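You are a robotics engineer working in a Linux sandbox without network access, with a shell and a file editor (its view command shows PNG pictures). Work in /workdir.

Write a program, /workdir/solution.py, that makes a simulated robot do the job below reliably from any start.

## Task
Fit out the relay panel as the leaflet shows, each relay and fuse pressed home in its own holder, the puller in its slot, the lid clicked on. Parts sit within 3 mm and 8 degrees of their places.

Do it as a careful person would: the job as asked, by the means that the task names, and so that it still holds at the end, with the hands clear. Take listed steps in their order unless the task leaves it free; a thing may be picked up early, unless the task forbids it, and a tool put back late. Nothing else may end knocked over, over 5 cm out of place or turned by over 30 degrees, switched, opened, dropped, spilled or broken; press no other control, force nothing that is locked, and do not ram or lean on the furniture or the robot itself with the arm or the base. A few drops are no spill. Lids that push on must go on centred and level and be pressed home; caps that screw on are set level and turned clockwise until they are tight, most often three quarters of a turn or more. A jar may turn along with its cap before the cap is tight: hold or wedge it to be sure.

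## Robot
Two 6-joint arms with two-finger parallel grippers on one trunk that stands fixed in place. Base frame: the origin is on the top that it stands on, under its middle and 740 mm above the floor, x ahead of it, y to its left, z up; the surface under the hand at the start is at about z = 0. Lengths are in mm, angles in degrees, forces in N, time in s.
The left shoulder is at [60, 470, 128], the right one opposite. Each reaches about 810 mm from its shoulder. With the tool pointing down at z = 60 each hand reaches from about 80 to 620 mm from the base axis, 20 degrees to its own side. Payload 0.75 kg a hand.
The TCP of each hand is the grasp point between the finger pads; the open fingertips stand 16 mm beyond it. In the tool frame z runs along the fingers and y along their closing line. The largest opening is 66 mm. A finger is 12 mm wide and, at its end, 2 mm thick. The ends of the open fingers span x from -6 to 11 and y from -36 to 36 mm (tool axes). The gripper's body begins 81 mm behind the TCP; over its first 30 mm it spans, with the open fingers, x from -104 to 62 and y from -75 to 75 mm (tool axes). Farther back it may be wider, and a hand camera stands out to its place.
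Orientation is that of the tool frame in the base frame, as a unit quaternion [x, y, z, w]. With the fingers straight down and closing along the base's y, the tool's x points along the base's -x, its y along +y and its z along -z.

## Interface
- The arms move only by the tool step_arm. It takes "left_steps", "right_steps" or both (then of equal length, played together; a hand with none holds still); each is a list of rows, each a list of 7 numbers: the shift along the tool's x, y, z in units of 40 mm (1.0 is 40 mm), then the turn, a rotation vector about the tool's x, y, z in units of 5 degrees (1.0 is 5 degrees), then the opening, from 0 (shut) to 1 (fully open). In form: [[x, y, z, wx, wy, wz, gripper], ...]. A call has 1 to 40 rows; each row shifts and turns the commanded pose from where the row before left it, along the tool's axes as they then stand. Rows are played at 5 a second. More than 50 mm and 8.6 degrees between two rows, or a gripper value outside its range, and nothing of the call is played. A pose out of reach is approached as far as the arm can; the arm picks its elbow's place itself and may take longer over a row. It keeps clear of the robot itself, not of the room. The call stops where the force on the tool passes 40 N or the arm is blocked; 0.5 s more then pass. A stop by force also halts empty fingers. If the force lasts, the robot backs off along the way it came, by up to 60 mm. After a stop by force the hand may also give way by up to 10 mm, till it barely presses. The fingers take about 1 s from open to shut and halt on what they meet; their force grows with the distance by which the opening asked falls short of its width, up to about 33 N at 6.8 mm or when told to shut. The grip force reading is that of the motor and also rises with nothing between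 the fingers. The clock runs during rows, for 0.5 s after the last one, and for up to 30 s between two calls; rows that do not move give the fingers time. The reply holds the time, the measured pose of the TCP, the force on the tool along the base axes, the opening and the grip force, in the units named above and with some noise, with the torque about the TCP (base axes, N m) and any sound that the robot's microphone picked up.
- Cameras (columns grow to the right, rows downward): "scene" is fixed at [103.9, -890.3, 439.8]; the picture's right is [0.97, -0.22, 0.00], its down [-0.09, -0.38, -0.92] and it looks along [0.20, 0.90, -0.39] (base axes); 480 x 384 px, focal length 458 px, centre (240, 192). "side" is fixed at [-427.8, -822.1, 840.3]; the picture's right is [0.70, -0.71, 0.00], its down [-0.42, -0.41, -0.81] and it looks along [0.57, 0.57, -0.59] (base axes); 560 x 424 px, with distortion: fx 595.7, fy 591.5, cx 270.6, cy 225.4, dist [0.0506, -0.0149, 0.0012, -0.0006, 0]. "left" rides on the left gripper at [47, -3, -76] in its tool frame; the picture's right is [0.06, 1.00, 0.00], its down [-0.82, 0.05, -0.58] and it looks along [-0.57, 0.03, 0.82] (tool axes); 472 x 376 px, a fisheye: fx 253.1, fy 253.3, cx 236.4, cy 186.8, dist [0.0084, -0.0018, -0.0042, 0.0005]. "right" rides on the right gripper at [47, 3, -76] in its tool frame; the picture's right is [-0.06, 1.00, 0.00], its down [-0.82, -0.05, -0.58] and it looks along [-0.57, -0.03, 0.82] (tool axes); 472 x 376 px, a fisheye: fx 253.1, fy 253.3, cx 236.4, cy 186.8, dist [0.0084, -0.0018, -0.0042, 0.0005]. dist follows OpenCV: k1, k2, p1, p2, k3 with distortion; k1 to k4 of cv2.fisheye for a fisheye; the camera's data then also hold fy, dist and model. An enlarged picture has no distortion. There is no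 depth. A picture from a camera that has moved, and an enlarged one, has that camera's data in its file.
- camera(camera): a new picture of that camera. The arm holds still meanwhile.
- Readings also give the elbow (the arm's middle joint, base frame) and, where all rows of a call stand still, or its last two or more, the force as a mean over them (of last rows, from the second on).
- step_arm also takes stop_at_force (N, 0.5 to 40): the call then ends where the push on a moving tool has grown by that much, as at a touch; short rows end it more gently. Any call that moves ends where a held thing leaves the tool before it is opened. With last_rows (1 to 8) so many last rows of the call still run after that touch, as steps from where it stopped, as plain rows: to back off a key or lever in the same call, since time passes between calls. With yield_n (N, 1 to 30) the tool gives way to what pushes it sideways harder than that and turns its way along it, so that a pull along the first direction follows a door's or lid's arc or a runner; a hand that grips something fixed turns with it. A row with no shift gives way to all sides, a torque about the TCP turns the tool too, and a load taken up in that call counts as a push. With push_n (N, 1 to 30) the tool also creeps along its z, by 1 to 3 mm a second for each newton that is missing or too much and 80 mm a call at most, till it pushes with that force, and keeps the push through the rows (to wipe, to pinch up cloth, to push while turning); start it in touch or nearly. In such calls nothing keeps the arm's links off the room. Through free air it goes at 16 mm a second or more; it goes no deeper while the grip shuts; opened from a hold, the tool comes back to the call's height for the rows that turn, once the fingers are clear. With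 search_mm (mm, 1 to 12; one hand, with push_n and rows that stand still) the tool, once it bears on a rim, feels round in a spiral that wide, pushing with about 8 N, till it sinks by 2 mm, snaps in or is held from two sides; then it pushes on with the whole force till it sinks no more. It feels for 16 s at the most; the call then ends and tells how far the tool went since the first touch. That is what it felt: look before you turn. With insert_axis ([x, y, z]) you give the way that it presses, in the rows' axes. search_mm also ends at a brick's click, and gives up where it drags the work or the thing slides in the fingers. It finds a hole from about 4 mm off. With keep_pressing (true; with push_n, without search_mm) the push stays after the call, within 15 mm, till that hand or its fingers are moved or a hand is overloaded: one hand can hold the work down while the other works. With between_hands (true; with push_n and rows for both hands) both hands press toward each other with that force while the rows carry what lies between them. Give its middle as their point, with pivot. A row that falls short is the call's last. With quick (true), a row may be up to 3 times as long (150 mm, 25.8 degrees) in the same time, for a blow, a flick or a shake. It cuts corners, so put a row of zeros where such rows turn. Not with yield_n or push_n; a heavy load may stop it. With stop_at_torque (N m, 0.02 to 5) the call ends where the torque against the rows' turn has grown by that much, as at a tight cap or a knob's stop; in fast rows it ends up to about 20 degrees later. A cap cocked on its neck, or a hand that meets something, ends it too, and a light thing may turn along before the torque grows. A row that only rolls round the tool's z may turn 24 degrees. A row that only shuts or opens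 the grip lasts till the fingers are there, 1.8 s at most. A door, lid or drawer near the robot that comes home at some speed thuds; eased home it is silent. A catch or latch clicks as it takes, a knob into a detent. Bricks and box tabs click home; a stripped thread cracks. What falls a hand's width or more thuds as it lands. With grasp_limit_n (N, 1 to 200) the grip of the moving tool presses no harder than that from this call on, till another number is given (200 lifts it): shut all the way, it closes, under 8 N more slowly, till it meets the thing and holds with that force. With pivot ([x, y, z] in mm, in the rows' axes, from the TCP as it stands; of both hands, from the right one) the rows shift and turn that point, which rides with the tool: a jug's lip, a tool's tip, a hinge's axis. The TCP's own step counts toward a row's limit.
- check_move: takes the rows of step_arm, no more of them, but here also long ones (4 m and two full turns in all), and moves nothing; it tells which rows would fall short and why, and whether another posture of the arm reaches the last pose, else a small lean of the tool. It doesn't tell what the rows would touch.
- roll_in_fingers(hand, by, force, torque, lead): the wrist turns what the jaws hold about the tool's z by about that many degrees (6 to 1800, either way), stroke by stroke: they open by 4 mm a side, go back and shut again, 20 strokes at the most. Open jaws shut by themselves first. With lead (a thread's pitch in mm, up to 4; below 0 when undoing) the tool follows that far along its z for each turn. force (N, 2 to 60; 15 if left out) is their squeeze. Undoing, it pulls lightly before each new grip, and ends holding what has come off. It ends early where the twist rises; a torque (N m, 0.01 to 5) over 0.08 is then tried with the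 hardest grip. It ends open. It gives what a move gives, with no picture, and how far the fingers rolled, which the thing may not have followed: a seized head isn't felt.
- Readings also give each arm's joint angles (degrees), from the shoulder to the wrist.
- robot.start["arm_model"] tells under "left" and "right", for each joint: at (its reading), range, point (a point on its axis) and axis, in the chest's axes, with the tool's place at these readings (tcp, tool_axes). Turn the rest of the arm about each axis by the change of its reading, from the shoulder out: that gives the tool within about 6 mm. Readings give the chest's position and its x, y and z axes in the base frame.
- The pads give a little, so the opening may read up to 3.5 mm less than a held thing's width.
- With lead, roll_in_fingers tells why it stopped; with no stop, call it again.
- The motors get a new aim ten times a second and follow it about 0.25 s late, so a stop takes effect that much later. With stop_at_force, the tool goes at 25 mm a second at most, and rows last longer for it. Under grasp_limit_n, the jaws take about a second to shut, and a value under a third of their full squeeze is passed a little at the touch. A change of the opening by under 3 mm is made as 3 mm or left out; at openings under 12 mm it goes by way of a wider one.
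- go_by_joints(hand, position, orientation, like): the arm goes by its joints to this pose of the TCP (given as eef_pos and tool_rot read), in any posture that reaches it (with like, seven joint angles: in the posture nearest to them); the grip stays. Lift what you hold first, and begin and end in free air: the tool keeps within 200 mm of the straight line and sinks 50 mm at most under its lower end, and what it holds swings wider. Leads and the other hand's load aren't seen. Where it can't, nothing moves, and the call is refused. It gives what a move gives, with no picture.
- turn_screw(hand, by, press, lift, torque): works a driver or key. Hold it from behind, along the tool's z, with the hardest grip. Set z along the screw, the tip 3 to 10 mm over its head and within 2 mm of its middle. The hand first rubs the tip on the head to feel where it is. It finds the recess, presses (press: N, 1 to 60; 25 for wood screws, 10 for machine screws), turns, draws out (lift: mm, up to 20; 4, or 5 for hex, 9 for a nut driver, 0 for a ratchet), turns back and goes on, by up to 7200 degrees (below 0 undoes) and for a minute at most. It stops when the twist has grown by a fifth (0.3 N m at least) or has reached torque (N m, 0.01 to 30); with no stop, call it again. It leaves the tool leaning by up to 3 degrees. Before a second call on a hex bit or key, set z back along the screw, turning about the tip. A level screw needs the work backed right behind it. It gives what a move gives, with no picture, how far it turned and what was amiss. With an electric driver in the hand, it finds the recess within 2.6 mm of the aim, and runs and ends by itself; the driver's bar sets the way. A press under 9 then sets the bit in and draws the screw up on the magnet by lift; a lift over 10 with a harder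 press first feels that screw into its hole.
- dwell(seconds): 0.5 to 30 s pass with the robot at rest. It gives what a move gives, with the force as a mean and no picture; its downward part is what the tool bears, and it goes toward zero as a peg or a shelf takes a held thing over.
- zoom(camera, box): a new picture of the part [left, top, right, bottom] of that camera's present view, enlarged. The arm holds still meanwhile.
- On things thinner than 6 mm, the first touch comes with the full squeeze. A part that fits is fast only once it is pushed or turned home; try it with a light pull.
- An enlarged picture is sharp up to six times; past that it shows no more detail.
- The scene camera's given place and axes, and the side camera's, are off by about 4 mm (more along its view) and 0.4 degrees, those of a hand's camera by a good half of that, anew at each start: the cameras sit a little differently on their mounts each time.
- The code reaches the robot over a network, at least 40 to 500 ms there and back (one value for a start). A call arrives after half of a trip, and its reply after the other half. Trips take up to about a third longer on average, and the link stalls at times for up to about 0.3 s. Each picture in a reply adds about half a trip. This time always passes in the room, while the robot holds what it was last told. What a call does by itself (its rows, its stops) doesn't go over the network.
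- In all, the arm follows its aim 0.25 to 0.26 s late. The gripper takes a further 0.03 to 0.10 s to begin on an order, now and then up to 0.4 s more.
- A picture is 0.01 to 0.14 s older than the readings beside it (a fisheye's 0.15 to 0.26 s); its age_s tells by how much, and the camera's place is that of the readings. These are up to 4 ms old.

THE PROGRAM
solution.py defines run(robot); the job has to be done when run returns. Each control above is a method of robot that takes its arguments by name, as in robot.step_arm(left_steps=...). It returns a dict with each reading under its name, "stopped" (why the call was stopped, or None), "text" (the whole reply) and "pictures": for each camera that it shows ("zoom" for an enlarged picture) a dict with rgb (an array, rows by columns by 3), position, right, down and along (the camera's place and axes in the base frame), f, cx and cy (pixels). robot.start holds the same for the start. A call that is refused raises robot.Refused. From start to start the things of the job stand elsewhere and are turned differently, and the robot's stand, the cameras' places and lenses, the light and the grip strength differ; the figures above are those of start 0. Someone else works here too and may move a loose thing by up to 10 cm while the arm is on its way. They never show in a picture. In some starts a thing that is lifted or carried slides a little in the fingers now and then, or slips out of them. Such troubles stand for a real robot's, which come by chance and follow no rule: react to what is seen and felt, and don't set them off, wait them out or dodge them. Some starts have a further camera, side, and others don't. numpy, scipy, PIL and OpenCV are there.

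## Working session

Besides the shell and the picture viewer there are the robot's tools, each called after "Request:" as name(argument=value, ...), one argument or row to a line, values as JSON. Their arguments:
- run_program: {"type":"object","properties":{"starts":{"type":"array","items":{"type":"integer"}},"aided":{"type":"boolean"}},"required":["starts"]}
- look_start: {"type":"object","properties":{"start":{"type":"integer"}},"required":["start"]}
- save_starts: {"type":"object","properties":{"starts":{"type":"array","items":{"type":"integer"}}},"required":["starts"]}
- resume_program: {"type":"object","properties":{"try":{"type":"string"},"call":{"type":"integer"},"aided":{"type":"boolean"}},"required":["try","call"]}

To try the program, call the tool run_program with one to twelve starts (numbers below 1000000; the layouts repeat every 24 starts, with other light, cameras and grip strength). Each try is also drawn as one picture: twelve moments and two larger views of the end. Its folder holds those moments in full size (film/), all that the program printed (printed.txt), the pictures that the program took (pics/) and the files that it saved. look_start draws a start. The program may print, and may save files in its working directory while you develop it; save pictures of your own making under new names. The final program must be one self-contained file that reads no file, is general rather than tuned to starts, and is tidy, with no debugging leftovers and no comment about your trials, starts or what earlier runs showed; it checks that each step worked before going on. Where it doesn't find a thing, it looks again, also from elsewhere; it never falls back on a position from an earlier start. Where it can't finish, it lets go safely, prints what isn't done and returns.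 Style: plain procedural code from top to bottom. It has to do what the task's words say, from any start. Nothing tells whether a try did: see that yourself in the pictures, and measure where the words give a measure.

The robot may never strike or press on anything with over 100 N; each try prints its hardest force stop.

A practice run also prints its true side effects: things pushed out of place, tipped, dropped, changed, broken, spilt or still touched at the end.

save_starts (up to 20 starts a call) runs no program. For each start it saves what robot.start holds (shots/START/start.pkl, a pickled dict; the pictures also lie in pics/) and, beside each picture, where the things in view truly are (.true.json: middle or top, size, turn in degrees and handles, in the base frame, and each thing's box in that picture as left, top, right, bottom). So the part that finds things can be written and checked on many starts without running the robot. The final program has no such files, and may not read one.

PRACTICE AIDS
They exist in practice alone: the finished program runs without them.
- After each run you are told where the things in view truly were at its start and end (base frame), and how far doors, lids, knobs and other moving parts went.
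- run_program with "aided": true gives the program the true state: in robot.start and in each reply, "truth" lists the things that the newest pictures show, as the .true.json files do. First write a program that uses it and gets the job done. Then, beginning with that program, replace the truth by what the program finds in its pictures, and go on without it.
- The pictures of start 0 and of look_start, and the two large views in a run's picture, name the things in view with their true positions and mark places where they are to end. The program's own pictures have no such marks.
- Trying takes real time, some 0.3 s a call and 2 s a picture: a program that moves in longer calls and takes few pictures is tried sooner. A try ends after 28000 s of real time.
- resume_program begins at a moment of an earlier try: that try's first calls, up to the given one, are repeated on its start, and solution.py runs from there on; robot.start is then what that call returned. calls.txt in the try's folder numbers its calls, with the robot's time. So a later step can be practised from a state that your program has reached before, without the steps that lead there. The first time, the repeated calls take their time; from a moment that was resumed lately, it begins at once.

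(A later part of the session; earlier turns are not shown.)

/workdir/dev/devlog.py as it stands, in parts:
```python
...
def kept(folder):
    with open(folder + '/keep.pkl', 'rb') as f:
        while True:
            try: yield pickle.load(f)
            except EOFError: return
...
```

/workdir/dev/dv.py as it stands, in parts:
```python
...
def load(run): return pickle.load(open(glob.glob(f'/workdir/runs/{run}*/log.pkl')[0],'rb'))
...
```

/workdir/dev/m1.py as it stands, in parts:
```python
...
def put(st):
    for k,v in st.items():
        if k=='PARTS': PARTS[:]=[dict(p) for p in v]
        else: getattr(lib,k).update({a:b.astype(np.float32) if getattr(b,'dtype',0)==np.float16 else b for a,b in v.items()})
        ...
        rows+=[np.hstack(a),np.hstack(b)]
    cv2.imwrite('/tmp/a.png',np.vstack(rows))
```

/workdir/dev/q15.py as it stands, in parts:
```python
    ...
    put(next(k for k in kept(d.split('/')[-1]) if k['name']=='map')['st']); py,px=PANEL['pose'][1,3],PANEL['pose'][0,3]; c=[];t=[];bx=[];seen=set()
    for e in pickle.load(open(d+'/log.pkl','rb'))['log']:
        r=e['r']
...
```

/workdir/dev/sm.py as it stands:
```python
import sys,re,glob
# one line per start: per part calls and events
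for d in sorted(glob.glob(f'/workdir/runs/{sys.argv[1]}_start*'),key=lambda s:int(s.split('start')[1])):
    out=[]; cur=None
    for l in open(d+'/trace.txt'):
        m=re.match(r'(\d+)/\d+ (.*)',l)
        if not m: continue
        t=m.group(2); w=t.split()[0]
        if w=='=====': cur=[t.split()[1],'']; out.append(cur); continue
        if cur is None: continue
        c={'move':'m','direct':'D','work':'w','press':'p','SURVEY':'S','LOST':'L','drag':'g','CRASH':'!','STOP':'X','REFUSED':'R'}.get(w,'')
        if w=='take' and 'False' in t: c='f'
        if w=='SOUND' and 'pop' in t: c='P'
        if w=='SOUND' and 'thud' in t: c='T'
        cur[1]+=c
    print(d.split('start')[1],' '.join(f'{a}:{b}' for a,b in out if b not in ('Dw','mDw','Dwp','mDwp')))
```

Request:
run_program(
  starts=[31,52,65,42,44,24,26,29,58,36,37,63],
)

```text
start 31: the program ran to its end; ended at 2558 s after 1837 calls; force stops 0; side effects: none; picture: runs/039_start31/film.png
truly, at the start (base frame, mm): fuse puller middle [229.0, 89.0, 22.0], turned -89.0 degrees; black relay middle [203.0, -8.0, 14.0], turned 134.0 degrees; yellow relay middle [395.0, -465.0, 14.0], turned 96.0 degrees; grey relay middle [433.0, -141.0, 14.0], turned -1.0 degrees; small brown relay middle [62.0, -311.0, 8.0], turned 72.0 degrees; small blue relay middle [142.0, -284.0, 8.0], turned -84.0 degrees; large blue fuse middle [299.0, -218.0, 10.0], turned -152.0 degrees; large orange fuse middle [100.0, -208.0, 4.0], turned -148.0 degrees; large red fuse middle [166.0, -213.0, 4.0], turned 22.0 degrees; large green fuse middle [200.0, -311.0, 4.0], turned -116.0 degrees; small orange fuse middle [369.0, 73.0, 3.0], turned -110.0 degrees; small red fuse middle [125.0, -20.0, 3.0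], turned 141.0 degrees; small blue fuse middle [177.0, 240.0, 3.0], turned 92.0 degrees; small yellow fuse middle [294.0, 367.0, 3.0], turned 51.0 degrees; small red fuse middle [76.0, -4.0, 3.0], turned -165.0 degrees; small green fuse middle [434.0, -47.0, 3.0], turned -119.0 degrees
truly, at the end (base frame, mm): fuse puller middle [291.0, -174.0, 38.0], turned -90.0 degrees; black relay middle [333.0, 4.0, 42.0], turned -90.0 degrees; yellow relay middle [333.0, -44.0, 42.0], turned -90.0 degrees; grey relay middle [333.0, -91.0, 42.0], turned -90.0 degrees; small brown relay middle [333.0, -131.0, 42.0], turned -180.0 degrees; small blue relay middle [333.0, -168.0, 42.0], turned 180.0 degrees; large blue fuse middle [291.0, 2.0, 39.0], turned -90.0 degrees; large orange fuse middle [291.0, -44.0, 38.0], turned -90.0 degrees; large red fuse middle [291.0, -90.0, 39.0], turned -90.0 degrees; large green fuse middle [291.0, -136.0, 39.0], turned -90.0 degrees; small orange fuse middle [256.0, 12.0, 37.0], turned 0.0 degrees; small red fuse middle [256.0, -11.0, 37.0], turned 0.0 degrees; small blue fuse middle [256.0, -34.0, 37.0], turned 0.0 degrees; small yellow fuse middle [256.0, -57.0, 37.0], turned 0.0 degrees; small red fuse middle [256.0, -80.0, 37.0], turned 0.0 degrees; small green fuse middle [255.0, -103.0, 37.0], turned 180.0 degrees
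The panel is fitted out and closed.
calls 1837 clock 2558 real 3175 cpu 141

start 52: the program ran to its end; ended at 2525 s after 1716 calls; force stops 0; side effects: none; picture: runs/039_start52/film.png
truly, at the start (base frame, mm): fuse puller middle [248.0, 170.0, 22.0], turned -90.0 degrees; black relay middle [411.0, -185.0, 14.0], turned -20.0 degrees; yellow relay middle [362.0, -402.0, 14.0], turned 92.0 degrees; grey relay middle [168.0, 21.0, 14.0], turned -138.0 degrees; small brown relay middle [121.0, -231.0, 8.0], turned 35.0 degrees; small blue relay middle [184.0, -39.0, 8.0], turned -85.0 degrees; large blue fuse middle [176.0, -338.0, 4.0], turned 75.0 degrees; large orange fuse middle [415.0, -254.0, 4.0], turned 2.0 degrees; large red fuse middle [198.0, -460.0, 4.0], turned 55.0 degrees; large green fuse middle [394.0, -129.0, 4.0], turned -24.0 degrees; small orange fuse middle [304.0, 394.0, 3.0], turned -41.0 degrees; small red fuse middle [72.0, 169.0, 3.0], turned 9.0 degrees; small blue fuse middle [352.0, 157.0, 3.0], turned -133.0 degrees; small yellow fuse middle [98.0, 236.0, 3.0], turned -10.0 degrees; small red fuse middle [336.0, 284.0, 3.0], turned -94.0 degrees; small green fuse middle [391.0, 84.0, 3.0], turned 126.0 degrees
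truly, at the end (base frame, mm): fuse puller middle [291.0, -124.0, 38.0], turned -90.0 degrees; black relay middle [333.0, 54.0, 42.0], turned -90.0 degrees; yellow relay middle [333.0, 7.0, 42.0], turned -90.0 degrees; grey relay middle [333.0, -40.0, 42.0], turned 90.0 degrees; small brown relay middle [333.0, -82.0, 42.0], turned -180.0 degrees; small blue relay middle [333.0, -118.0, 42.0], turned 180.0 degrees; large blue fuse middle [291.0, 52.0, 39.0], turned -90.0 degrees; large orange fuse middle [291.0, 6.0, 39.0], turned -90.0 degrees; large red fuse middle [291.0, -40.0, 39.0], turned -90.0 degrees; large green fuse middle [291.0, -87.0, 39.0], turned -90.0 degrees; small orange fuse middle [256.0, 62.0, 37.0], turned 0.0 degrees; small red fuse middle [256.0, 39.0, 37.0], turned 0.0 degrees; small blue fuse middle [256.0, -99.0, 37.0], turned 0.0 degrees; small yellow fuse middle [256.0, -7.0, 37.0], turned 0.0 degrees; small red fuse middle [256.0, -30.0, 37.0], turned 0.0 degrees; small green fuse middle [256.0, -53.0, 37.0], turned 0.0 degrees
The panel is fitted out and closed.
calls 1716 clock 2524 real 3078 cpu 142

start 65: the program ran to its end; ended at 2974 s after 1793 calls; force stops 0; side effects: none; picture: runs/039_start65/film.png
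truly, at the start (base frame, mm): fuse puller middle [203.0, 219.0, 22.0], turned -90.0 degrees; black relay middle [308.0, -285.0, 14.0], turned -166.0 degrees; yellow relay middle [360.0, -231.0, 14.0], turned 23.0 degrees; grey relay middle [371.0, 14.0, 14.0], turned -85.0 degrees; small brown relay middle [142.0, -133.0, 8.0], turned -88.0 degrees; small blue relay middle [371.0, -102.0, 8.0], turned -88.0 degrees; large blue fuse middle [377.0, -397.0, 4.0], turned -57.0 degrees; large orange fuse middle [54.0, -197.0, 4.0], turned 106.0 degrees; large red fuse middle [161.0, -255.0, 4.0], turned 170.0 degrees; large green fuse middle [257.0, -116.0, 10.0], turned -43.0 degrees; small orange fuse middle [-8.0, 105.0, 3.0], turned 56.0 degrees; small red fuse middle [212.0, 162.0, 9.0], turned -143.0 degrees; small blue fuse middle [350.0, 335.0, 3.0], turned 99.0 degrees; small yellow fuse middle [41.0, 171.0, 3.0], turned 91.0 degrees; small red fuse middle [14.0, 276.0, 3.0], turned -86.0 degrees; small green fuse middle [114.0, 20.0, 3.0], turned -179.0 degrees
truly, at the end (base frame, mm): fuse puller middle [241.0, -74.0, 38.0], turned -88.0 degrees; black relay middle [283.0, 104.0, 42.0], turned -90.0 degrees; yellow relay middle [283.0, 57.0, 42.0], turned -90.0 degrees; grey relay middle [283.0, 10.0, 42.0], turned 90.0 degrees; small brown relay middle [283.0, -31.0, 42.0], turned 180.0 degrees; small blue relay middle [283.0, -68.0, 42.0], turned 180.0 degrees; large blue fuse middle [241.0, 102.0, 38.0], turned -90.0 degrees; large orange fuse middle [241.0, 56.0, 39.0], turned -90.0 degrees; large red fuse middle [241.0, 10.0, 39.0], turned -90.0 degrees; large green fuse middle [241.0, -36.0, 39.0], turned -90.0 degrees; small orange fuse middle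 [206.0, 112.0, 37.0], turned 0.0 degrees; small red fuse middle [206.0, 20.0, 37.0], turned 0.0 degrees; small blue fuse middle [206.0, 66.0, 37.0], turned 0.0 degrees; small yellow fuse middle [206.0, 43.0, 37.0], turned 0.0 degrees; small red fuse middle [206.0, 89.0, 37.0], turned 0.0 degrees; small green fuse middle [205.0, -3.0, 37.0], turned 180.0 degrees
The panel is fitted out and closed.
calls 1793 clock 2974 real 3646 cpu 159

start 42: the program ran to its end; ended at 2870 s after 1783 calls; force stops 0; side effects: none; picture: runs/039_start42/film.png
truly, at the start (base frame, mm): fuse puller middle [251.0, 160.0, 22.0], turned -90.0 degrees; black relay middle [423.0, -175.0, 14.0], turned -116.0 degrees; yellow relay middle [31.0, -168.0, 14.0], turned -37.0 degrees; grey relay middle [453.0, -69.0, 14.0], turned -127.0 degrees; small brown relay middle [264.0, -449.0, 8.0], turned -128.0 degrees; small blue relay middle [248.0, -508.0, 8.0], turned 2.0 degrees; large blue fuse middle [311.0, -168.0, 10.0], turned 35.0 degrees; large orange fuse middle [361.0, -291.0, 4.0], turned 34.0 degrees; large red fuse middle [376.0, -442.0, 4.0], turned -3.0 degrees; large green fuse middle [205.0, -352.0, 4.0], turned 167.0 degrees; small orange fuse middle [439.0, -13.0, 3.0], turned 160.0 degrees; small red fuse middle [163.0, -35.0, 3.0], turned 33.0 degrees; small blue fuse middle [401.0, -122.0, 3.0], turned -153.0 degrees; small yellow fuse middle [64.0, 224.0, 3.0], turned -72.0 degrees; small red fuse middle [331.0, 295.0, 3.0], turned -56.0 degrees; small green fuse middle [198.0, 258.0, 3.0], turned 28.0 degrees
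truly, at the end (base frame, mm): fuse puller middle [291.0, -124.0, 38.0], turned -90.0 degrees; black relay middle [333.0, 54.0, 42.0], turned -90.0 degrees; yellow relay middle [333.0, 7.0, 42.0], turned -90.0 degrees; grey relay middle [333.0, -40.0, 42.0], turned -90.0 degrees; small brown relay middle [333.0, -81.0, 42.0], turned -180.0 degrees; small blue relay middle [333.0, -118.0, 42.0], turned -180.0 degrees; large blue fuse middle [291.0, 52.0, 39.0], turned -90.0 degrees; large orange fuse middle [291.0, 6.0, 39.0], turned -90.0 degrees; large red fuse middle [291.0, -40.0, 39.0], turned -90.0 degrees; large green fuse middle [291.0, -86.0, 39.0], turned -90.0 degrees; small orange fuse middle [256.0, 62.0, 37.0], turned -180.0 degrees; small red fuse middle [255.0, 39.0, 37.0], turned -180.0 degrees; small blue fuse middle [256.0, 16.0, 37.0], turned 180.0 degrees; small yellow fuse middle [256.0, -7.0, 37.0], turned 0.0 degrees; small red fuse middle [256.0, -30.0, 37.0], turned 0.0 degrees; small green fuse middle [256.0, -53.0, 37.0], turned 0.0 degrees
The panel is fitted out and closed.
calls 1783 clock 2870 real 3439 cpu 141

start 44: the program ran to its end; ended at 2794 s after 1924 calls; force stops 0; side effects: none; picture: runs/039_start44/film.png
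truly, at the start (base frame, mm): fuse puller middle [253.0, 269.0, 22.0], turned -90.0 degrees; black relay middle [184.0, 66.0, 14.0], turned 165.0 degrees; yellow relay middle [360.0, -170.0, 14.0], turned 149.0 degrees; grey relay middle [410.0, 75.0, 14.0], turned 104.0 degrees; small brown relay middle [320.0, -312.0, 8.0], turned 149.0 degrees; small blue relay middle [84.0, -193.0, 8.0], turned 21.0 degrees; large blue fuse middle [378.0, -50.0, 8.0], turned -50.0 degrees; large orange fuse middle [270.0, 212.0, 10.0], turned -96.0 degrees; large red fuse middle [408.0, -308.0, 4.0], turned 89.0 degrees; large green fuse middle [181.0, -106.0, 4.0], turned 168.0 degrees; small orange fuse middle [163.0, 377.0, 3.0], turned -120.0 degrees; small red fuse middle [327.0, 208.0, 9.0], turned -49.0 degrees; small blue fuse middle [123.0, -24.0, 3.0], turned -169.0 degrees; small yellow fuse middle [209.0, 168.0, 3.0], turned -175.0 degrees; small red fuse middle [379.0, 259.0, 3.0], turned 108.0 degrees; small green fuse middle [198.0, 427.0, 3.0], turned 61.0 degrees
truly, at the end (base frame, mm): fuse puller middle [291.0, -24.0, 38.0], turned -89.0 degrees; black relay middle [333.0, 154.0, 42.0], turned 90.0 degrees; yellow relay middle [333.0, 107.0, 42.0], turned -90.0 degrees; grey relay middle [333.0, 60.0, 42.0], turned -90.0 degrees; small brown relay middle [333.0, 19.0, 42.0], turned -180.0 degrees; small blue relay middle [333.0, -18.0, 42.0], turned -180.0 degrees; large blue fuse middle [291.0, 152.0, 39.0], turned 90.0 degrees; large orange fuse middle [291.0, 106.0, 38.0], turned -90.0 degrees; large red fuse middle [291.0, 60.0, 38.0], turned -90.0 degrees; large green fuse middle [291.0, 14.0, 39.0], turned -90.0 degrees; small orange fuse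 middle [256.0, 162.0, 37.0], turned 0.0 degrees; small red fuse middle [256.0, 70.0, 37.0], turned 180.0 degrees; small blue fuse middle [255.0, 1.0, 37.0], turned 180.0 degrees; small yellow fuse middle [256.0, 93.0, 37.0], turned 0.0 degrees; small red fuse middle [256.0, 139.0, 37.0], turned 0.0 degrees; small green fuse middle [256.0, 47.0, 37.0], turned 0.0 degrees
The panel is fitted out and closed.
calls 1924 clock 2793 real 3410 cpu 175

start 24: the program ran to its end; ended at 2446 s after 1774 calls; force stops 0; side effects: none; picture: runs/039_start24/film.png
truly, at the start (base frame, mm): fuse puller middle [253.0, 169.0, 22.0], turned -90.0 degrees; black relay middle [113.0, -308.0, 14.0], turned 94.0 degrees; yellow relay middle [329.0, -166.0, 20.0], turned -77.0 degrees; grey relay middle [150.0, 24.0, 14.0], turned 129.0 degrees; small brown relay middle [443.0, -183.0, 8.0], turned -4.0 degrees; small blue relay middle [378.0, -448.0, 8.0], turned -29.0 degrees; large blue fuse middle [412.0, -346.0, 4.0], turned -99.0 degrees; large orange fuse middle [163.0, -374.0, 4.0], turned -78.0 degrees; large red fuse middle [375.0, -227.0, 4.0], turned 143.0 degrees; large green fuse middle [399.0, -100.0, 4.0], turned -52.0 degrees; small orange fuse middle [279.0, 383.0, 3.0], turned -108.0 degrees; small red fuse middle [122.0, 339.0, 3.0], turned -132.0 degrees; small blue fuse middle [420.0, 13.0, 3.0], turned 62.0 degrees; small yellow fuse middle [107.0, 131.0, 3.0], turned 59.0 degrees; small red fuse middle [172.0, -122.0, 3.0], turned -139.0 degrees; small green fuse middle [454.0, -97.0, 3.0], turned 70.0 degrees
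truly, at the end (base frame, mm): fuse puller middle [291.0, -124.0, 38.0], turned -90.0 degrees; black relay middle [333.0, 53.0, 42.0], turned -90.0 degrees; yellow relay middle [333.0, 7.0, 42.0], turned -90.0 degrees; grey relay middle [333.0, -40.0, 42.0], turned -90.0 degrees; small brown relay middle [333.0, -81.0, 42.0], turned 180.0 degrees; small blue relay middle [333.0, -118.0, 42.0], turned 180.0 degrees; large blue fuse middle [291.0, 52.0, 39.0], turned -90.0 degrees; large orange fuse middle [291.0, 6.0, 39.0], turned 90.0 degrees; large red fuse middle [291.0, -40.0, 38.0], turned -90.0 degrees; large green fuse middle [291.0, -86.0, 39.0], turned 90.0 degrees; small orange fuse middle [256.0, 62.0, 37.0], turned 0.0 degrees; small red fuse middle [255.0, -30.0, 37.0], turned 0.0 degrees; small blue fuse middle [256.0, -99.0, 37.0], turned 0.0 degrees; small yellow fuse middle [256.0, -7.0, 38.0], turned 0.0 degrees; small red fuse middle [256.0, 39.0, 38.0], turned 180.0 degrees; small green fuse middle [256.0, -53.0, 37.0], turned 180.0 degrees
The panel is fitted out and closed.
calls 1774 clock 2446 real 2902 cpu 117

start 26: the program ran to its end; ended at 2557 s after 1673 calls; force stops 0; side effects: none; picture: runs/039_start26/film.png
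truly, at the start (base frame, mm): fuse puller middle [289.0, 183.0, 22.0], turned -85.0 degrees; black relay middle [168.0, -22.0, 14.0], turned -121.0 degrees; yellow relay middle [188.0, -365.0, 14.0], turned -138.0 degrees; grey relay middle [382.0, -272.0, 14.0], turned -55.0 degrees; small brown relay middle [135.0, -234.0, 8.0], turned 21.0 degrees; small blue relay middle [438.0, -356.0, 8.0], turned 98.0 degrees; large blue fuse middle [427.0, -55.0, 4.0], turned -132.0 degrees; large orange fuse middle [260.0, -167.0, 10.0], turned 7.0 degrees; large red fuse middle [104.0, -149.0, 4.0], turned -119.0 degrees; large green fuse middle [163.0, -175.0, 4.0], turned 148.0 degrees; small orange fuse middle [180.0, 379.0, 3.0], turned 5.0 degrees; small red fuse middle [468.0, 151.0, 3.0], turned -173.0 degrees; small blue fuse middle [167.0, 238.0, 3.0], turned 77.0 degrees; small yellow fuse middle [463.0, 14.0, 3.0], turned -93.0 degrees; small red fuse middle [444.0, 57.0, 3.0], turned -62.0 degrees; small green fuse middle [136.0, 88.0, 3.0], turned -170.0 degrees
truly, at the end (base frame, mm): fuse puller middle [291.0, -124.0, 38.0], turned -90.0 degrees; black relay middle [333.0, 54.0, 42.0], turned 90.0 degrees; yellow relay middle [333.0, 6.0, 42.0], turned -90.0 degrees; grey relay middle [333.0, -41.0, 42.0], turned -90.0 degrees; small brown relay middle [333.0, -81.0, 42.0], turned -180.0 degrees; small blue relay middle [333.0, -118.0, 42.0], turned -180.0 degrees; large blue fuse middle [291.0, 52.0, 39.0], turned -90.0 degrees; large orange fuse middle [291.0, 6.0, 39.0], turned 90.0 degrees; large red fuse middle [291.0, -40.0, 39.0], turned -90.0 degrees; large green fuse middle [291.0, -86.0, 39.0], turned -90.0 degrees; small orange fuse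 middle [256.0, 62.0, 37.0], turned 0.0 degrees; small red fuse middle [255.0, -30.0, 37.0], turned 0.0 degrees; small blue fuse middle [256.0, 16.0, 37.0], turned 0.0 degrees; small yellow fuse middle [256.0, -7.0, 37.0], turned 0.0 degrees; small red fuse middle [256.0, 39.0, 37.0], turned 0.0 degrees; small green fuse middle [256.0, -53.0, 38.0], turned 0.0 degrees
The panel is fitted out and closed.
calls 1673 clock 2557 real 2925 cpu 107

start 29: the program ran to its end; ended at 2687 s after 1717 calls; force stops 0; side effects: none; picture: runs/039_start29/film.png
truly, at the start (base frame, mm): fuse puller middle [273.0, 195.0, 22.0], turned -93.0 degrees; black relay middle [162.0, -142.0, 14.0], turned 169.0 degrees; yellow relay middle [433.0, -366.0, 14.0], turned -120.0 degrees; grey relay middle [444.0, -424.0, 14.0], turned -159.0 degrees; small brown relay middle [61.0, -267.0, 8.0], turned -157.0 degrees; small blue relay middle [371.0, -421.0, 8.0], turned 43.0 degrees; large blue fuse middle [367.0, -336.0, 4.0], turned -156.0 degrees; large orange fuse middle [154.0, -344.0, 4.0], turned 91.0 degrees; large red fuse middle [379.0, -252.0, 4.0], turned -167.0 degrees; large green fuse middle [434.0, -237.0, 4.0], turned -139.0 degrees; small orange fuse middle [192.0, 286.0, 3.0], turned -128.0 degrees; small red fuse middle [106.0, 78.0, 3.0], turned -41.0 degrees; small blue fuse middle [251.0, 122.0, 6.0], turned -142.0 degrees; small yellow fuse middle [154.0, 214.0, 3.0], turned -77.0 degrees; small red fuse middle [410.0, 31.0, 3.0], turned -130.0 degrees; small green fuse middle [427.0, 81.0, 3.0], turned -175.0 degrees
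truly, at the end (base frame, mm): fuse puller middle [291.0, -124.0, 38.0], turned -90.0 degrees; black relay middle [333.0, 54.0, 42.0], turned -90.0 degrees; yellow relay middle [333.0, 7.0, 42.0], turned -90.0 degrees; grey relay middle [333.0, -41.0, 42.0], turned -90.0 degrees; small brown relay middle [333.0, -81.0, 42.0], turned -180.0 degrees; small blue relay middle [333.0, -118.0, 42.0], turned -180.0 degrees; large blue fuse middle [291.0, 52.0, 39.0], turned 90.0 degrees; large orange fuse middle [291.0, 6.0, 39.0], turned 90.0 degrees; large red fuse middle [291.0, -41.0, 39.0], turned -90.0 degrees; large green fuse middle [291.0, -86.0, 39.0], turned 90.0 degrees; small orange fuse middle [256.0, 62.0, 37.0], turned 0.0 degrees; small red fuse middle [256.0, 39.0, 37.0], turned 0.0 degrees; small blue fuse middle [256.0, 16.0, 37.0], turned 0.0 degrees; small yellow fuse middle [256.0, -7.0, 37.0], turned 0.0 degrees; small red fuse middle [256.0, -30.0, 38.0], turned 0.0 degrees; small green fuse middle [255.0, -53.0, 37.0], turned 0.0 degrees
The panel is fitted out and closed.
calls 1717 clock 2687 real 3216 cpu 123

start 58: the program ran to its end; ended at 2912 s after 1717 calls; force stops 0; side effects: none; picture: runs/039_start58/film.png
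truly, at the start (base frame, mm): fuse puller middle [253.0, 169.0, 22.0], turned -90.0 degrees; black relay middle [63.0, -315.0, 14.0], turned -117.0 degrees; yellow relay middle [398.0, -414.0, 14.0], turned -59.0 degrees; grey relay middle [436.0, -497.0, 14.0], turned 64.0 degrees; small brown relay middle [122.0, -262.0, 8.0], turned 12.0 degrees; small blue relay middle [408.0, -297.0, 8.0], turned 162.0 degrees; large blue fuse middle [178.0, -218.0, 4.0], turned -92.0 degrees; large orange fuse middle [391.0, -24.0, 4.0], turned 94.0 degrees; large red fuse middle [150.0, 10.0, 4.0], turned -138.0 degrees; large green fuse middle [189.0, -358.0, 4.0], turned 92.0 degrees; small orange fuse middle [252.0, 390.0, 3.0], turned 30.0 degrees; small red fuse middle [19.0, 167.0, 3.0], turned -104.0 degrees; small blue fuse middle [173.0, 178.0, 3.0], turned 171.0 degrees; small yellow fuse middle [401.0, 140.0, 3.0], turned -13.0 degrees; small red fuse middle [199.0, 10.0, 3.0], turned 177.0 degrees; small green fuse middle [359.0, 363.0, 3.0], turned 172.0 degrees
truly, at the end (base frame, mm): fuse puller middle [291.0, -124.0, 38.0], turned -90.0 degrees; black relay middle [334.0, 54.0, 42.0], turned -90.0 degrees; yellow relay middle [333.0, 6.0, 42.0], turned -90.0 degrees; grey relay middle [333.0, -40.0, 42.0], turned -90.0 degrees; small brown relay middle [333.0, -81.0, 42.0], turned 180.0 degrees; small blue relay middle [333.0, -118.0, 42.0], turned -180.0 degrees; large blue fuse middle [291.0, 51.0, 38.0], turned 90.0 degrees; large orange fuse middle [291.0, 5.0, 39.0], turned 90.0 degrees; large red fuse middle [291.0, -40.0, 39.0], turned -90.0 degrees; large green fuse middle [291.0, -87.0, 38.0], turned 90.0 degrees; small orange fuse middle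 [255.0, 62.0, 38.0], turned 0.0 degrees; small red fuse middle [256.0, 39.0, 37.0], turned 0.0 degrees; small blue fuse middle [256.0, 16.0, 37.0], turned 0.0 degrees; small yellow fuse middle [256.0, -7.0, 37.0], turned 0.0 degrees; small red fuse middle [256.0, -30.0, 37.0], turned 180.0 degrees; small green fuse middle [256.0, -53.0, 37.0], turned 0.0 degrees
The panel is fitted out and closed.
calls 1717 clock 2912 real 3479 cpu 118

start 36: the program ran to its end; ended at 2718 s after 1987 calls; force stops 0; side effects: none; picture: runs/039_start36/film.png
truly, at the start (base frame, mm): fuse puller middle [253.0, 269.0, 22.0], turned -90.0 degrees; black relay middle [410.0, -2.0, 14.0], turned 111.0 degrees; yellow relay middle [408.0, -296.0, 14.0], turned 85.0 degrees; grey relay middle [356.0, -375.0, 14.0], turned 52.0 degrees; small brown relay middle [394.0, -232.0, 8.0], turned 143.0 degrees; small blue relay middle [96.0, -275.0, 8.0], turned 169.0 degrees; large blue fuse middle [95.0, -39.0, 4.0], turned 162.0 degrees; large orange fuse middle [138.0, 91.0, 4.0], turned -166.0 degrees; large red fuse middle [376.0, -152.0, 4.0], turned -12.0 degrees; large green fuse middle [100.0, -201.0, 4.0], turned -61.0 degrees; small orange fuse middle [457.0, 234.0, 3.0], turned 55.0 degrees; small red fuse middle [100.0, 274.0, 3.0], turned -69.0 degrees; small blue fuse middle [142.0, 331.0, 3.0], turned 146.0 degrees; small yellow fuse middle [367.0, 520.0, 3.0], turned -115.0 degrees; small red fuse middle [59.0, 204.0, 3.0], turned -14.0 degrees; small green fuse middle [191.0, 368.0, 3.0], turned 74.0 degrees
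truly, at the end (base frame, mm): fuse puller middle [291.0, -24.0, 38.0], turned 90.0 degrees; black relay middle [333.0, 154.0, 42.0], turned -90.0 degrees; yellow relay middle [333.0, 107.0, 42.0], turned -90.0 degrees; grey relay middle [333.0, 60.0, 42.0], turned -90.0 degrees; small brown relay middle [333.0, 19.0, 42.0], turned 180.0 degrees; small blue relay middle [333.0, -18.0, 42.0], turned -180.0 degrees; large blue fuse middle [291.0, 152.0, 39.0], turned 90.0 degrees; large orange fuse middle [291.0, 106.0, 39.0], turned -90.0 degrees; large red fuse middle [291.0, 60.0, 39.0], turned -90.0 degrees; large green fuse middle [291.0, 14.0, 39.0], turned -90.0 degrees; small orange fuse middle [256.0, 162.0, 37.0], turned 0.0 degrees; small red fuse middle [256.0, 139.0, 38.0], turned 0.0 degrees; small blue fuse middle [256.0, 116.0, 37.0], turned 0.0 degrees; small yellow fuse middle [256.0, 93.0, 37.0], turned 0.0 degrees; small red fuse middle [256.0, 70.0, 37.0], turned -180.0 degrees; small green fuse middle [256.0, 47.0, 37.0], turned 0.0 degrees
The panel is fitted out and closed.
calls 1987 clock 2718 real 3425 cpu 161

start 37: the program ran to its end; ended at 2304 s after 1813 calls; force stops 0; side effects: none; picture: runs/039_start37/film.png
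truly, at the start (base frame, mm): fuse puller middle [265.0, 263.0, 22.0], turned -89.0 degrees; black relay middle [341.0, -361.0, 14.0], turned -41.0 degrees; yellow relay middle [363.0, -137.0, 14.0], turned -167.0 degrees; grey relay middle [154.0, -377.0, 14.0], turned -159.0 degrees; small brown relay middle [379.0, -302.0, 8.0], turned -112.0 degrees; small blue relay middle [94.0, -180.0, 8.0], turned 136.0 degrees; large blue fuse middle [128.0, -19.0, 4.0], turned -81.0 degrees; large orange fuse middle [104.0, -240.0, 4.0], turned 88.0 degrees; large red fuse middle [254.0, -73.0, 11.0], turned 113.0 degrees; large green fuse middle [403.0, -256.0, 4.0], turned 90.0 degrees; small orange fuse middle [162.0, 296.0, 3.0], turned -88.0 degrees; small red fuse middle [207.0, 2.0, 3.0], turned 169.0 degrees; small blue fuse middle [422.0, 113.0, 3.0], turned -15.0 degrees; small yellow fuse middle [171.0, 136.0, 3.0], turned 5.0 degrees; small red fuse middle [530.0, 174.0, 3.0], turned -155.0 degrees; small green fuse middle [261.0, 519.0, 3.0], turned -8.0 degrees
truly, at the end (base frame, mm): fuse puller middle [291.0, -24.0, 38.0], turned -90.0 degrees; black relay middle [333.0, 154.0, 42.0], turned -90.0 degrees; yellow relay middle [333.0, 106.0, 42.0], turned -90.0 degrees; grey relay middle [333.0, 60.0, 42.0], turned -90.0 degrees; small brown relay middle [333.0, 19.0, 42.0], turned -180.0 degrees; small blue relay middle [333.0, -18.0, 42.0], turned 180.0 degrees; large blue fuse middle [291.0, 152.0, 39.0], turned -90.0 degrees; large orange fuse middle [291.0, 106.0, 39.0], turned -90.0 degrees; large red fuse middle [291.0, 60.0, 39.0], turned -90.0 degrees; large green fuse middle [291.0, 14.0, 39.0], turned -90.0 degrees; small orange fuse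 middle [256.0, 162.0, 38.0], turned 0.0 degrees; small red fuse middle [256.0, 70.0, 38.0], turned 180.0 degrees; small blue fuse middle [256.0, 116.0, 37.0], turned 0.0 degrees; small yellow fuse middle [256.0, 93.0, 37.0], turned 0.0 degrees; small red fuse middle [255.0, 139.0, 37.0], turned 0.0 degrees; small white fuse middle [256.0, 24.0, 37.0], turned 0.0 degrees
The panel is fitted out and closed.
calls 1813 clock 2304 real 2900 cpu 120

start 63: the program ran to its end; ended at 2196 s after 1638 calls; force stops 0; side effects: none; picture: runs/039_start63/film.png
truly, at the start (base frame, mm): fuse puller middle [123.0, 134.0, 22.0], turned -121.0 degrees; black relay middle [102.0, -114.0, 14.0], turned 20.0 degrees; yellow relay middle [457.0, -181.0, 14.0], turned 69.0 degrees; grey relay middle [458.0, -2.0, 14.0], turned 161.0 degrees; small brown relay middle [314.0, -490.0, 8.0], turned 131.0 degrees; small blue relay middle [418.0, -447.0, 8.0], turned 44.0 degrees; large blue fuse middle [190.0, -287.0, 4.0], turned -116.0 degrees; large orange fuse middle [370.0, -388.0, 4.0], turned -137.0 degrees; large red fuse middle [357.0, -217.0, 4.0], turned 102.0 degrees; large green fuse middle [406.0, -310.0, 4.0], turned 124.0 degrees; small orange fuse middle [630.0, 115.0, 3.0], turned -166.0 degrees; small red fuse middle [312.0, 362.0, 3.0], turned 45.0 degrees; small blue fuse middle [346.0, -173.0, 10.0], turned 109.0 degrees; small yellow fuse middle [381.0, -29.0, 5.0], turned -168.0 degrees; small red fuse middle [168.0, -26.0, 3.0], turned -70.0 degrees; small green fuse middle [180.0, -144.0, 3.0], turned 11.0 degrees
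truly, at the end (base frame, mm): fuse puller middle [291.0, -124.0, 38.0], turned -90.0 degrees; black relay middle [333.0, 54.0, 42.0], turned -90.0 degrees; yellow relay middle [333.0, 7.0, 42.0], turned -90.0 degrees; grey relay middle [333.0, -40.0, 42.0], turned 90.0 degrees; small brown relay middle [333.0, -81.0, 42.0], turned -180.0 degrees; small blue relay middle [333.0, -118.0, 42.0], turned 180.0 degrees; large blue fuse middle [291.0, 52.0, 38.0], turned -90.0 degrees; large orange fuse middle [291.0, 5.0, 39.0], turned 90.0 degrees; large red fuse middle [291.0, -40.0, 38.0], turned -90.0 degrees; large green fuse middle [291.0, -86.0, 39.0], turned -90.0 degrees; small orange fuse middle [255.0, 62.0, 37.0], turned 0.0 degrees; small red fuse middle [256.0, -30.0, 37.0], turned 0.0 degrees; small blue fuse middle [255.0, -99.0, 37.0], turned -180.0 degrees; small yellow fuse middle [256.0, -7.0, 37.0], turned 180.0 degrees; small red fuse middle [256.0, 39.0, 37.0], turned 180.0 degrees; small green fuse middle [256.0, -53.0, 38.0], turned 180.0 degrees
The panel is fitted out and closed.
calls 1638 clock 2196 real 2660 cpu 123
```

```bash
cd /workdir/dev; python3 sm.py 039; for d in ../runs/039_*; do echo $d $(grep -c "snap" $d/trace.txt) $(grep SOUND $d/trace.txt | sed 's/.*heard://' | tr ',' '\n' | awk '{print $1}' | sort | uniq -c | tr '\n' ' '); done; ls ../runs/039_start31/film ../runs/039_start31/pics | head -30
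```

```text
24 4:Dww 6:mXXfmDwp 16:mDww 17:mmDw 18:Dwww
26 13:mDwwp 17:mDXLSmDw
29 0:mSDwp 10:mDwwp 12:mDwwp
31 3:gDw 4:mDwwp 9:mXLSmDwp 12:mDww 13:mXmDwp 14:mDww 16:mXLSmDwp
36 0:mDwwp 5:Dww 6:mmmDw 7:mmDwp 10:mDwwwp 15:mSDwp
37 9:mDww 13:mDww 14:mDwwp 15:Dww 16:gmDww
42 2:mSmDw 10:mDwww 13:gmDww
44 2:mDSmDwp 11:mDwwp 13:mDww 14:mDwwp 16:mXmXmDwww
52 6:mmDwp 7:DDw 9:DDwp 11:DDwp 12:mSmDw 13:mDwwp
58 0:mXLSDw 1:Dww 6:mmDwp 13:mDwwp
63 13:mDwwp
65 4:mDwwww 6:mDww 9:gmDw 11:mDwwp 14:mXLSmDw
../runs/039_start24 23 19 snap
../runs/039_start26 25 19 snap
../runs/039_start29 33 19 snap
../runs/039_start31 32 19 snap
../runs/039_start36 29 19 snap
../runs/039_start37 28 19 snap
../runs/039_start42 27 19 snap
../runs/039_start44 30 19 snap
../runs/039_start52 29 19 snap
../runs/039_start58 30 19 snap
../runs/039_start63 30 19 snap
../runs/039_start65 25 19 snap
../runs/039_start31/film:
00_0s.png
01_61s.png
02_135s.png
03_249s.png
04_388s.png
05_606s.png
06_921s.png
07_1135s.png
08_1400s.png
09_1722s.png
10_2125s.png
11_2558s.png

../runs/039_start31/pics:
000_left.json
000_left.png
000_right.json
000_right.png
000_scene.json
000_scene.png
000_side.json
000_side.png
006_right.json
006_right.png
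009_right.json
009_right.png
011_right.json
011_right.png
015_right.json
```

View /workdir/runs/039_start31/film.png

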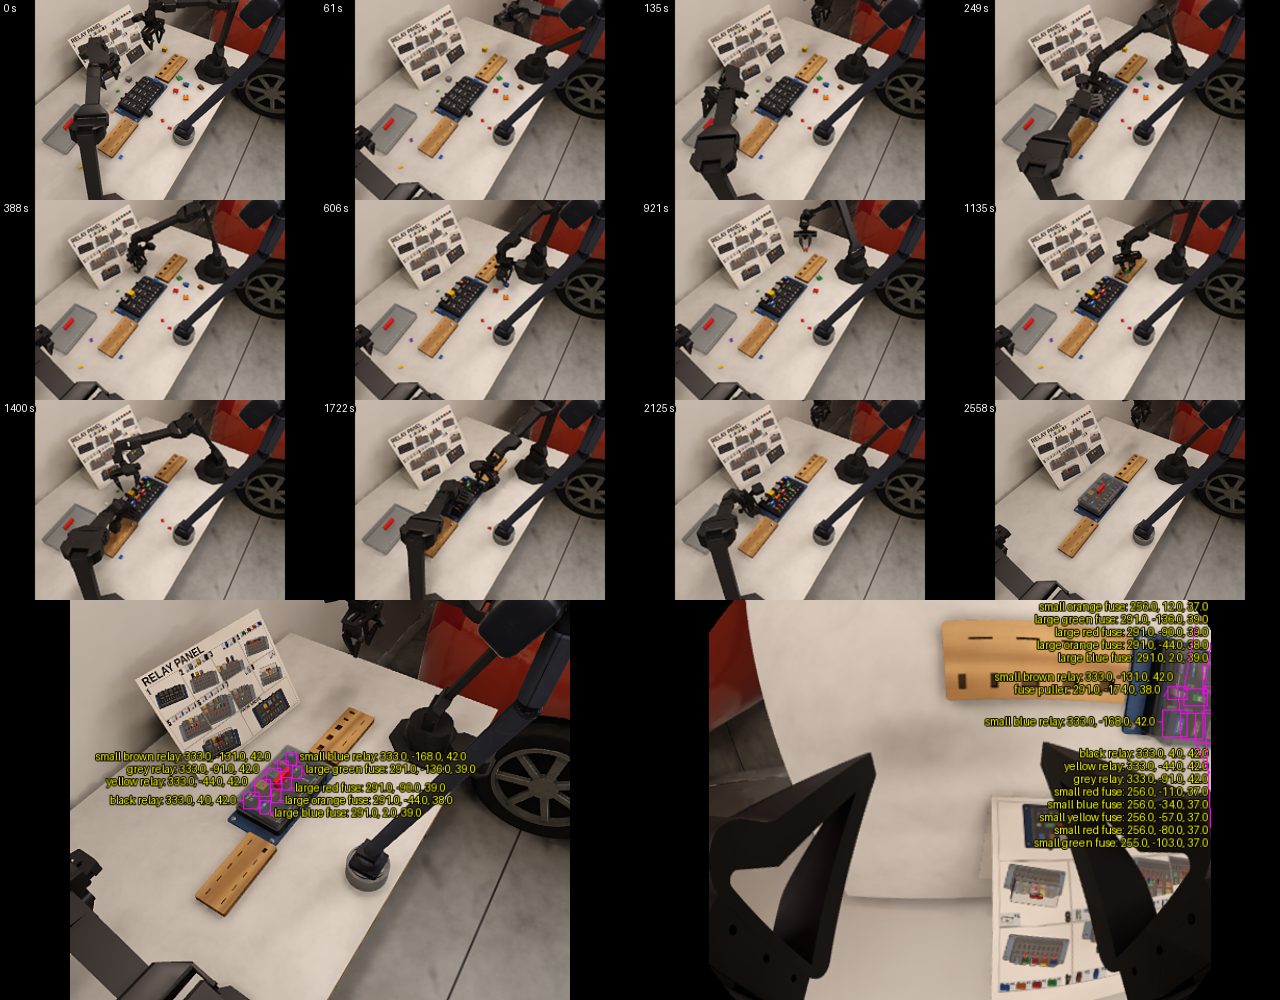

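```bash
cd /workdir/dev; grep -h -B1 STOP ../runs/039_*/trace.txt | cut -c1-210; for d in ../runs/039_*; do echo $d; sed -n '/===== None/,$p' $d/trace.txt | grep -E "work|press|SOUND" | cut -c1-260; done
```

```text
615/904 there 1.27 [ 0.1  0.3 -0. ]
616/906 STOP right_steps None clock: 905.8 left_eef_pos: [284.3, 453.2, 249.6] left_tool_rot: [-0.016, 1.0, 0.02, -0.012] left_contact_force: [0.5, -0.9, 0.2] left_wrist_torque: [0
617/907 STOP right_steps None clock: 906.6 left_eef_pos: [284.3, 453.2, 249.6] left_tool_rot: [-0.016, 1.0, 0.02, -0.012] left_contact_force: [0.5, -0.6, 0.0] left_wrist_torque: [0
--
1412/2164 width 17.80 19.10
1414/2172 STOP left_steps stopped in row 23 (left hand): the held thing left the tool; the commanded pose is now the measured one clock: 2171.7 left_eef_pos: [327.9, -26.6, 141.7] left_tool_rot: [-0.425, 0.854,
--
892/1252 width 18.00 18.90
894/1257 STOP left_steps stopped in row 11 (left hand): the held thing left the tool; the commanded pose is now the measured one clock: 1256.8 left_eef_pos: [315.6, 229.3, 68.6] left_tool_rot: [-0.031, 0.999, 0
--
1258/1750 move right 8.88 5.05 42 [ 378.  -264.     2.5]
1259/1756 STOP right_steps None clock: 1756.1 left_eef_pos: [287.0, 455.8, 254.3] left_tool_rot: [0.0, 0.999, 0.032, 0.004] left_contact_force: [2.5, -0.6, 1.5] left_wrist_torque: [-
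--
1532/2126 width 17.80 18.90
1535/2134 STOP left_steps stopped in row 1 (left hand): the held thing left the tool; the commanded pose is now the measured one clock: 2133.9 left_eef_pos: [448.1, 57.6, 55.5] left_tool_rot: [0.123, 0.953, -0.
--
1624/2386 move right 5.47 2.02 56 [ 402.  -240.     2.5]
1625/2390 STOP right_steps None clock: 2390.5 left_eef_pos: [287.9, 449.4, 251.5] left_tool_rot: [-0.002, 1.0, 0.006, -0.002] left_contact_force: [1.1, -1.0, 1.1] left_wrist_torque: 
--
1630/2399 move right 6.06 2.48 50 [ 450.  -288.     2.5]
1631/2404 STOP right_steps None clock: 2403.7 left_eef_pos: [287.4, 449.8, 251.2] left_tool_rot: [-0.002, 1.0, 0.006, -0.002] left_contact_force: [1.1, -0.3, 0.4] left_wrist_torque: 
--
82/210 width 27.00 28
84/219 STOP right_steps stopped in row 31 (right hand): the held thing left the tool; the commanded pose is now the measured one clock: 218.9 left_eef_pos: [289.6, 455.5, 250.2] left_tool_rot: [0.003, 1.0, 0.02
--
1347/2220 width 17.90 18.90
1350/2237 STOP right_steps stopped in row 24 (right hand): the held thing left the tool; the commanded pose is now the measured one clock: 2236.8 left_eef_pos: [284.8, 450.8, 249.2] left_tool_rot: [0.01, 1.0, 0
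../runs/039_start24
1768/2434 SOUND heard: snap
1768/2434 work [0.4, 0.5, 3.9, 7.5] [0.3, 0.7, 4.2, 9.1] [0.1, 0.7, 4.3, 12.7] [-0.1, 0.7, 4.3, 13.8] [-0.0, 0.5, 4.4, 18.7] [-0.3, 0.6, 5.2, 22.4]
../runs/039_start26
1667/2545 SOUND heard: snap
1667/2545 work [-0.7, -0.7, 4.1, 4.0] [-0.9, -0.8, 4.2, 9.1] [-0.5, -0.7, 4.2, 9.5] [-0.3, -0.6, 4.3, 15.2] [-0.3, -0.5, 4.4, 15.8] [-0.8, -0.6, 5.3, 18.6]
../runs/039_start29
1711/2674 SOUND heard: snap
1711/2674 work [-0.8, -0.7, 4.2, 4.2] [-0.9, -0.2, 4.5, 4.4] [-0.7, -0.1, 4.6, 7.7] [-0.6, -0.2, 4.7, 10.3] [-0.3, -0.4, 4.7, 11.8] [-0.5, -0.3, 4.9, 14.3] [-1.2, -0.7, 5.7, 17.1]
../runs/039_start31
1831/2545 SOUND heard: snap
1831/2545 work [0.0, -0.2, 3.5, 4.4] [0.0, -0.2, 3.5, 6.0] [0.0, -0.3, 3.6, 11.1] [0.0, -0.4, 3.6, 12.7] [0.1, -0.2, 3.7, 16.3] [0.1, -0.2, 3.8, 21.1] [0.8, -0.0, 4.8, 24.4]
../runs/039_start36
1981/2706 SOUND heard: snap
1981/2706 work [2.8, -1.1, 6.5, 8.2] [2.4, -1.1, 6.5, 12.3] [2.0, -1.2, 6.7, 16.1] [1.3, -0.8, 6.4, 17.6] [1.2, -0.9, 6.5, 18.5] [1.5, -0.8, 7.7, 24.1]
../runs/039_start37
1793/2280 work [-1.7, 1.2, 6.0, 5.3] [-1.5, 1.4, 6.4, 12.3] [-1.2, 1.4, 6.4, 14.7] [-1.2, 1.4, 6.5, 17.9] [-1.0, 1.4, 7.0, 20.2]
1811/2299 SOUND heard: snap
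1811/2299 press left 0 [2.3 2. ] [ 0.5 -0.4  2. ] [ 2.7 -5.5 18.6] ['snap']
../runs/039_start42
1777/2856 SOUND heard: snap
1777/2856 work [-0.7, -0.7, 4.2, 4.3] [-0.7, -0.8, 4.4, 8.2] [-0.3, -0.8, 4.5, 8.4] [-0.3, -0.5, 4.7, 12.6] [-0.2, -0.5, 4.8, 14.7] [-0.2, -0.5, 4.9, 17.7] [-0.9, -1.0, 5.6, 16.7]
../runs/039_start44
1918/2781 SOUND heard: snap
1918/2781 work [-0.5, 0.5, 5.9, 4.0] [-0.6, 0.7, 6.5, 9.0] [-0.6, 0.6, 6.6, 12.9] [-0.6, 0.6, 6.7, 16.4] [-0.6, 0.6, 6.7, 19.6] [-0.7, 0.6, 7.8, 25.3]
../runs/039_start52
1710/2509 SOUND heard: snap
1710/2509 work [-1.1, -0.2, 4.1, 5.1] [-1.0, -0.1, 4.1, 4.8] [-1.0, -0.1, 4.2, 8.4] [-1.1, -0.1, 4.2, 9.6] [-1.0, -0.0, 4.2, 15.3] [-1.3, -0.2, 4.4, 17.2]
../runs/039_start58
1711/2898 SOUND heard: snap
1711/2898 work [-1.9, -0.3, 4.5, 5.4] [-1.4, 0.2, 4.5, 4.8] [-1.2, 0.2, 4.6, 7.6] [-0.9, 0.1, 4.8, 11.9] [-1.1, 0.1, 4.8, 14.5] [-0.9, 0.2, 5.0, 18.2] [-1.6, -0.2, 5.6, 15.9]
../runs/039_start63
1632/2182 SOUND heard: snap
1632/2182 work [-0.7, 0.0, 3.9, 5.6] [-1.2, 0.0, 3.9, 8.5] [-1.1, 0.2, 3.9, 10.7] [-0.9, 0.3, 3.9, 12.7] [-0.7, 0.5, 3.9, 14.7] [-0.7, 0.6, 4.0, 17.9] [-1.3, 0.5, 4.9, 16.3]
../runs/039_start65
1787/2961 SOUND heard: snap
1787/2961 work [0.8, -0.2, 5.2, 5.5] [0.8, -0.2, 5.3, 10.9] [0.9, -0.3, 5.3, 12.6] [0.9, -0.3, 5.4, 16.4] [0.9, -0.3, 5.4, 17.7] [0.2, -0.3, 6.4, 19.8]
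```

```bash
cd /workdir/dev; cat > q20.py <<'E'
from m1 import *
run=sys.argv[1]; tiles=[]
for d in sorted(glob.glob(f'/workdir/runs/{run}_start*')):
    r=d.split('/')[-1]; K=list(kept(r)); m=[k for k in K if k['name']=='mark' and k['index']==18]
    put(m[-1]['st']); k=[k for k in K if k['name']=='inspect' and k['kind']=='puller'][-1]
    best=None
    for p,C in zip(k['pics'],k['cams']):
        pass
    L=pickle.load(open(d+'/log.pkl','rb'))['log']
    fs=sorted(glob.glob(d+'/film/*.png')); im=cv2.imread(fs[-1]); tiles.append(cv2.putText(cv2.resize(im,(400,320)),r[4:],(4,16),0,.55,(0,0,255),2))
print(im.shape)
cv2.imwrite('/tmp/a.png',np.vstack([np.hstack(tiles[i:i+4]) for i in range(0,12,4)]))
E
python3 q20.py 039
```

```text
(400, 640, 3)
```

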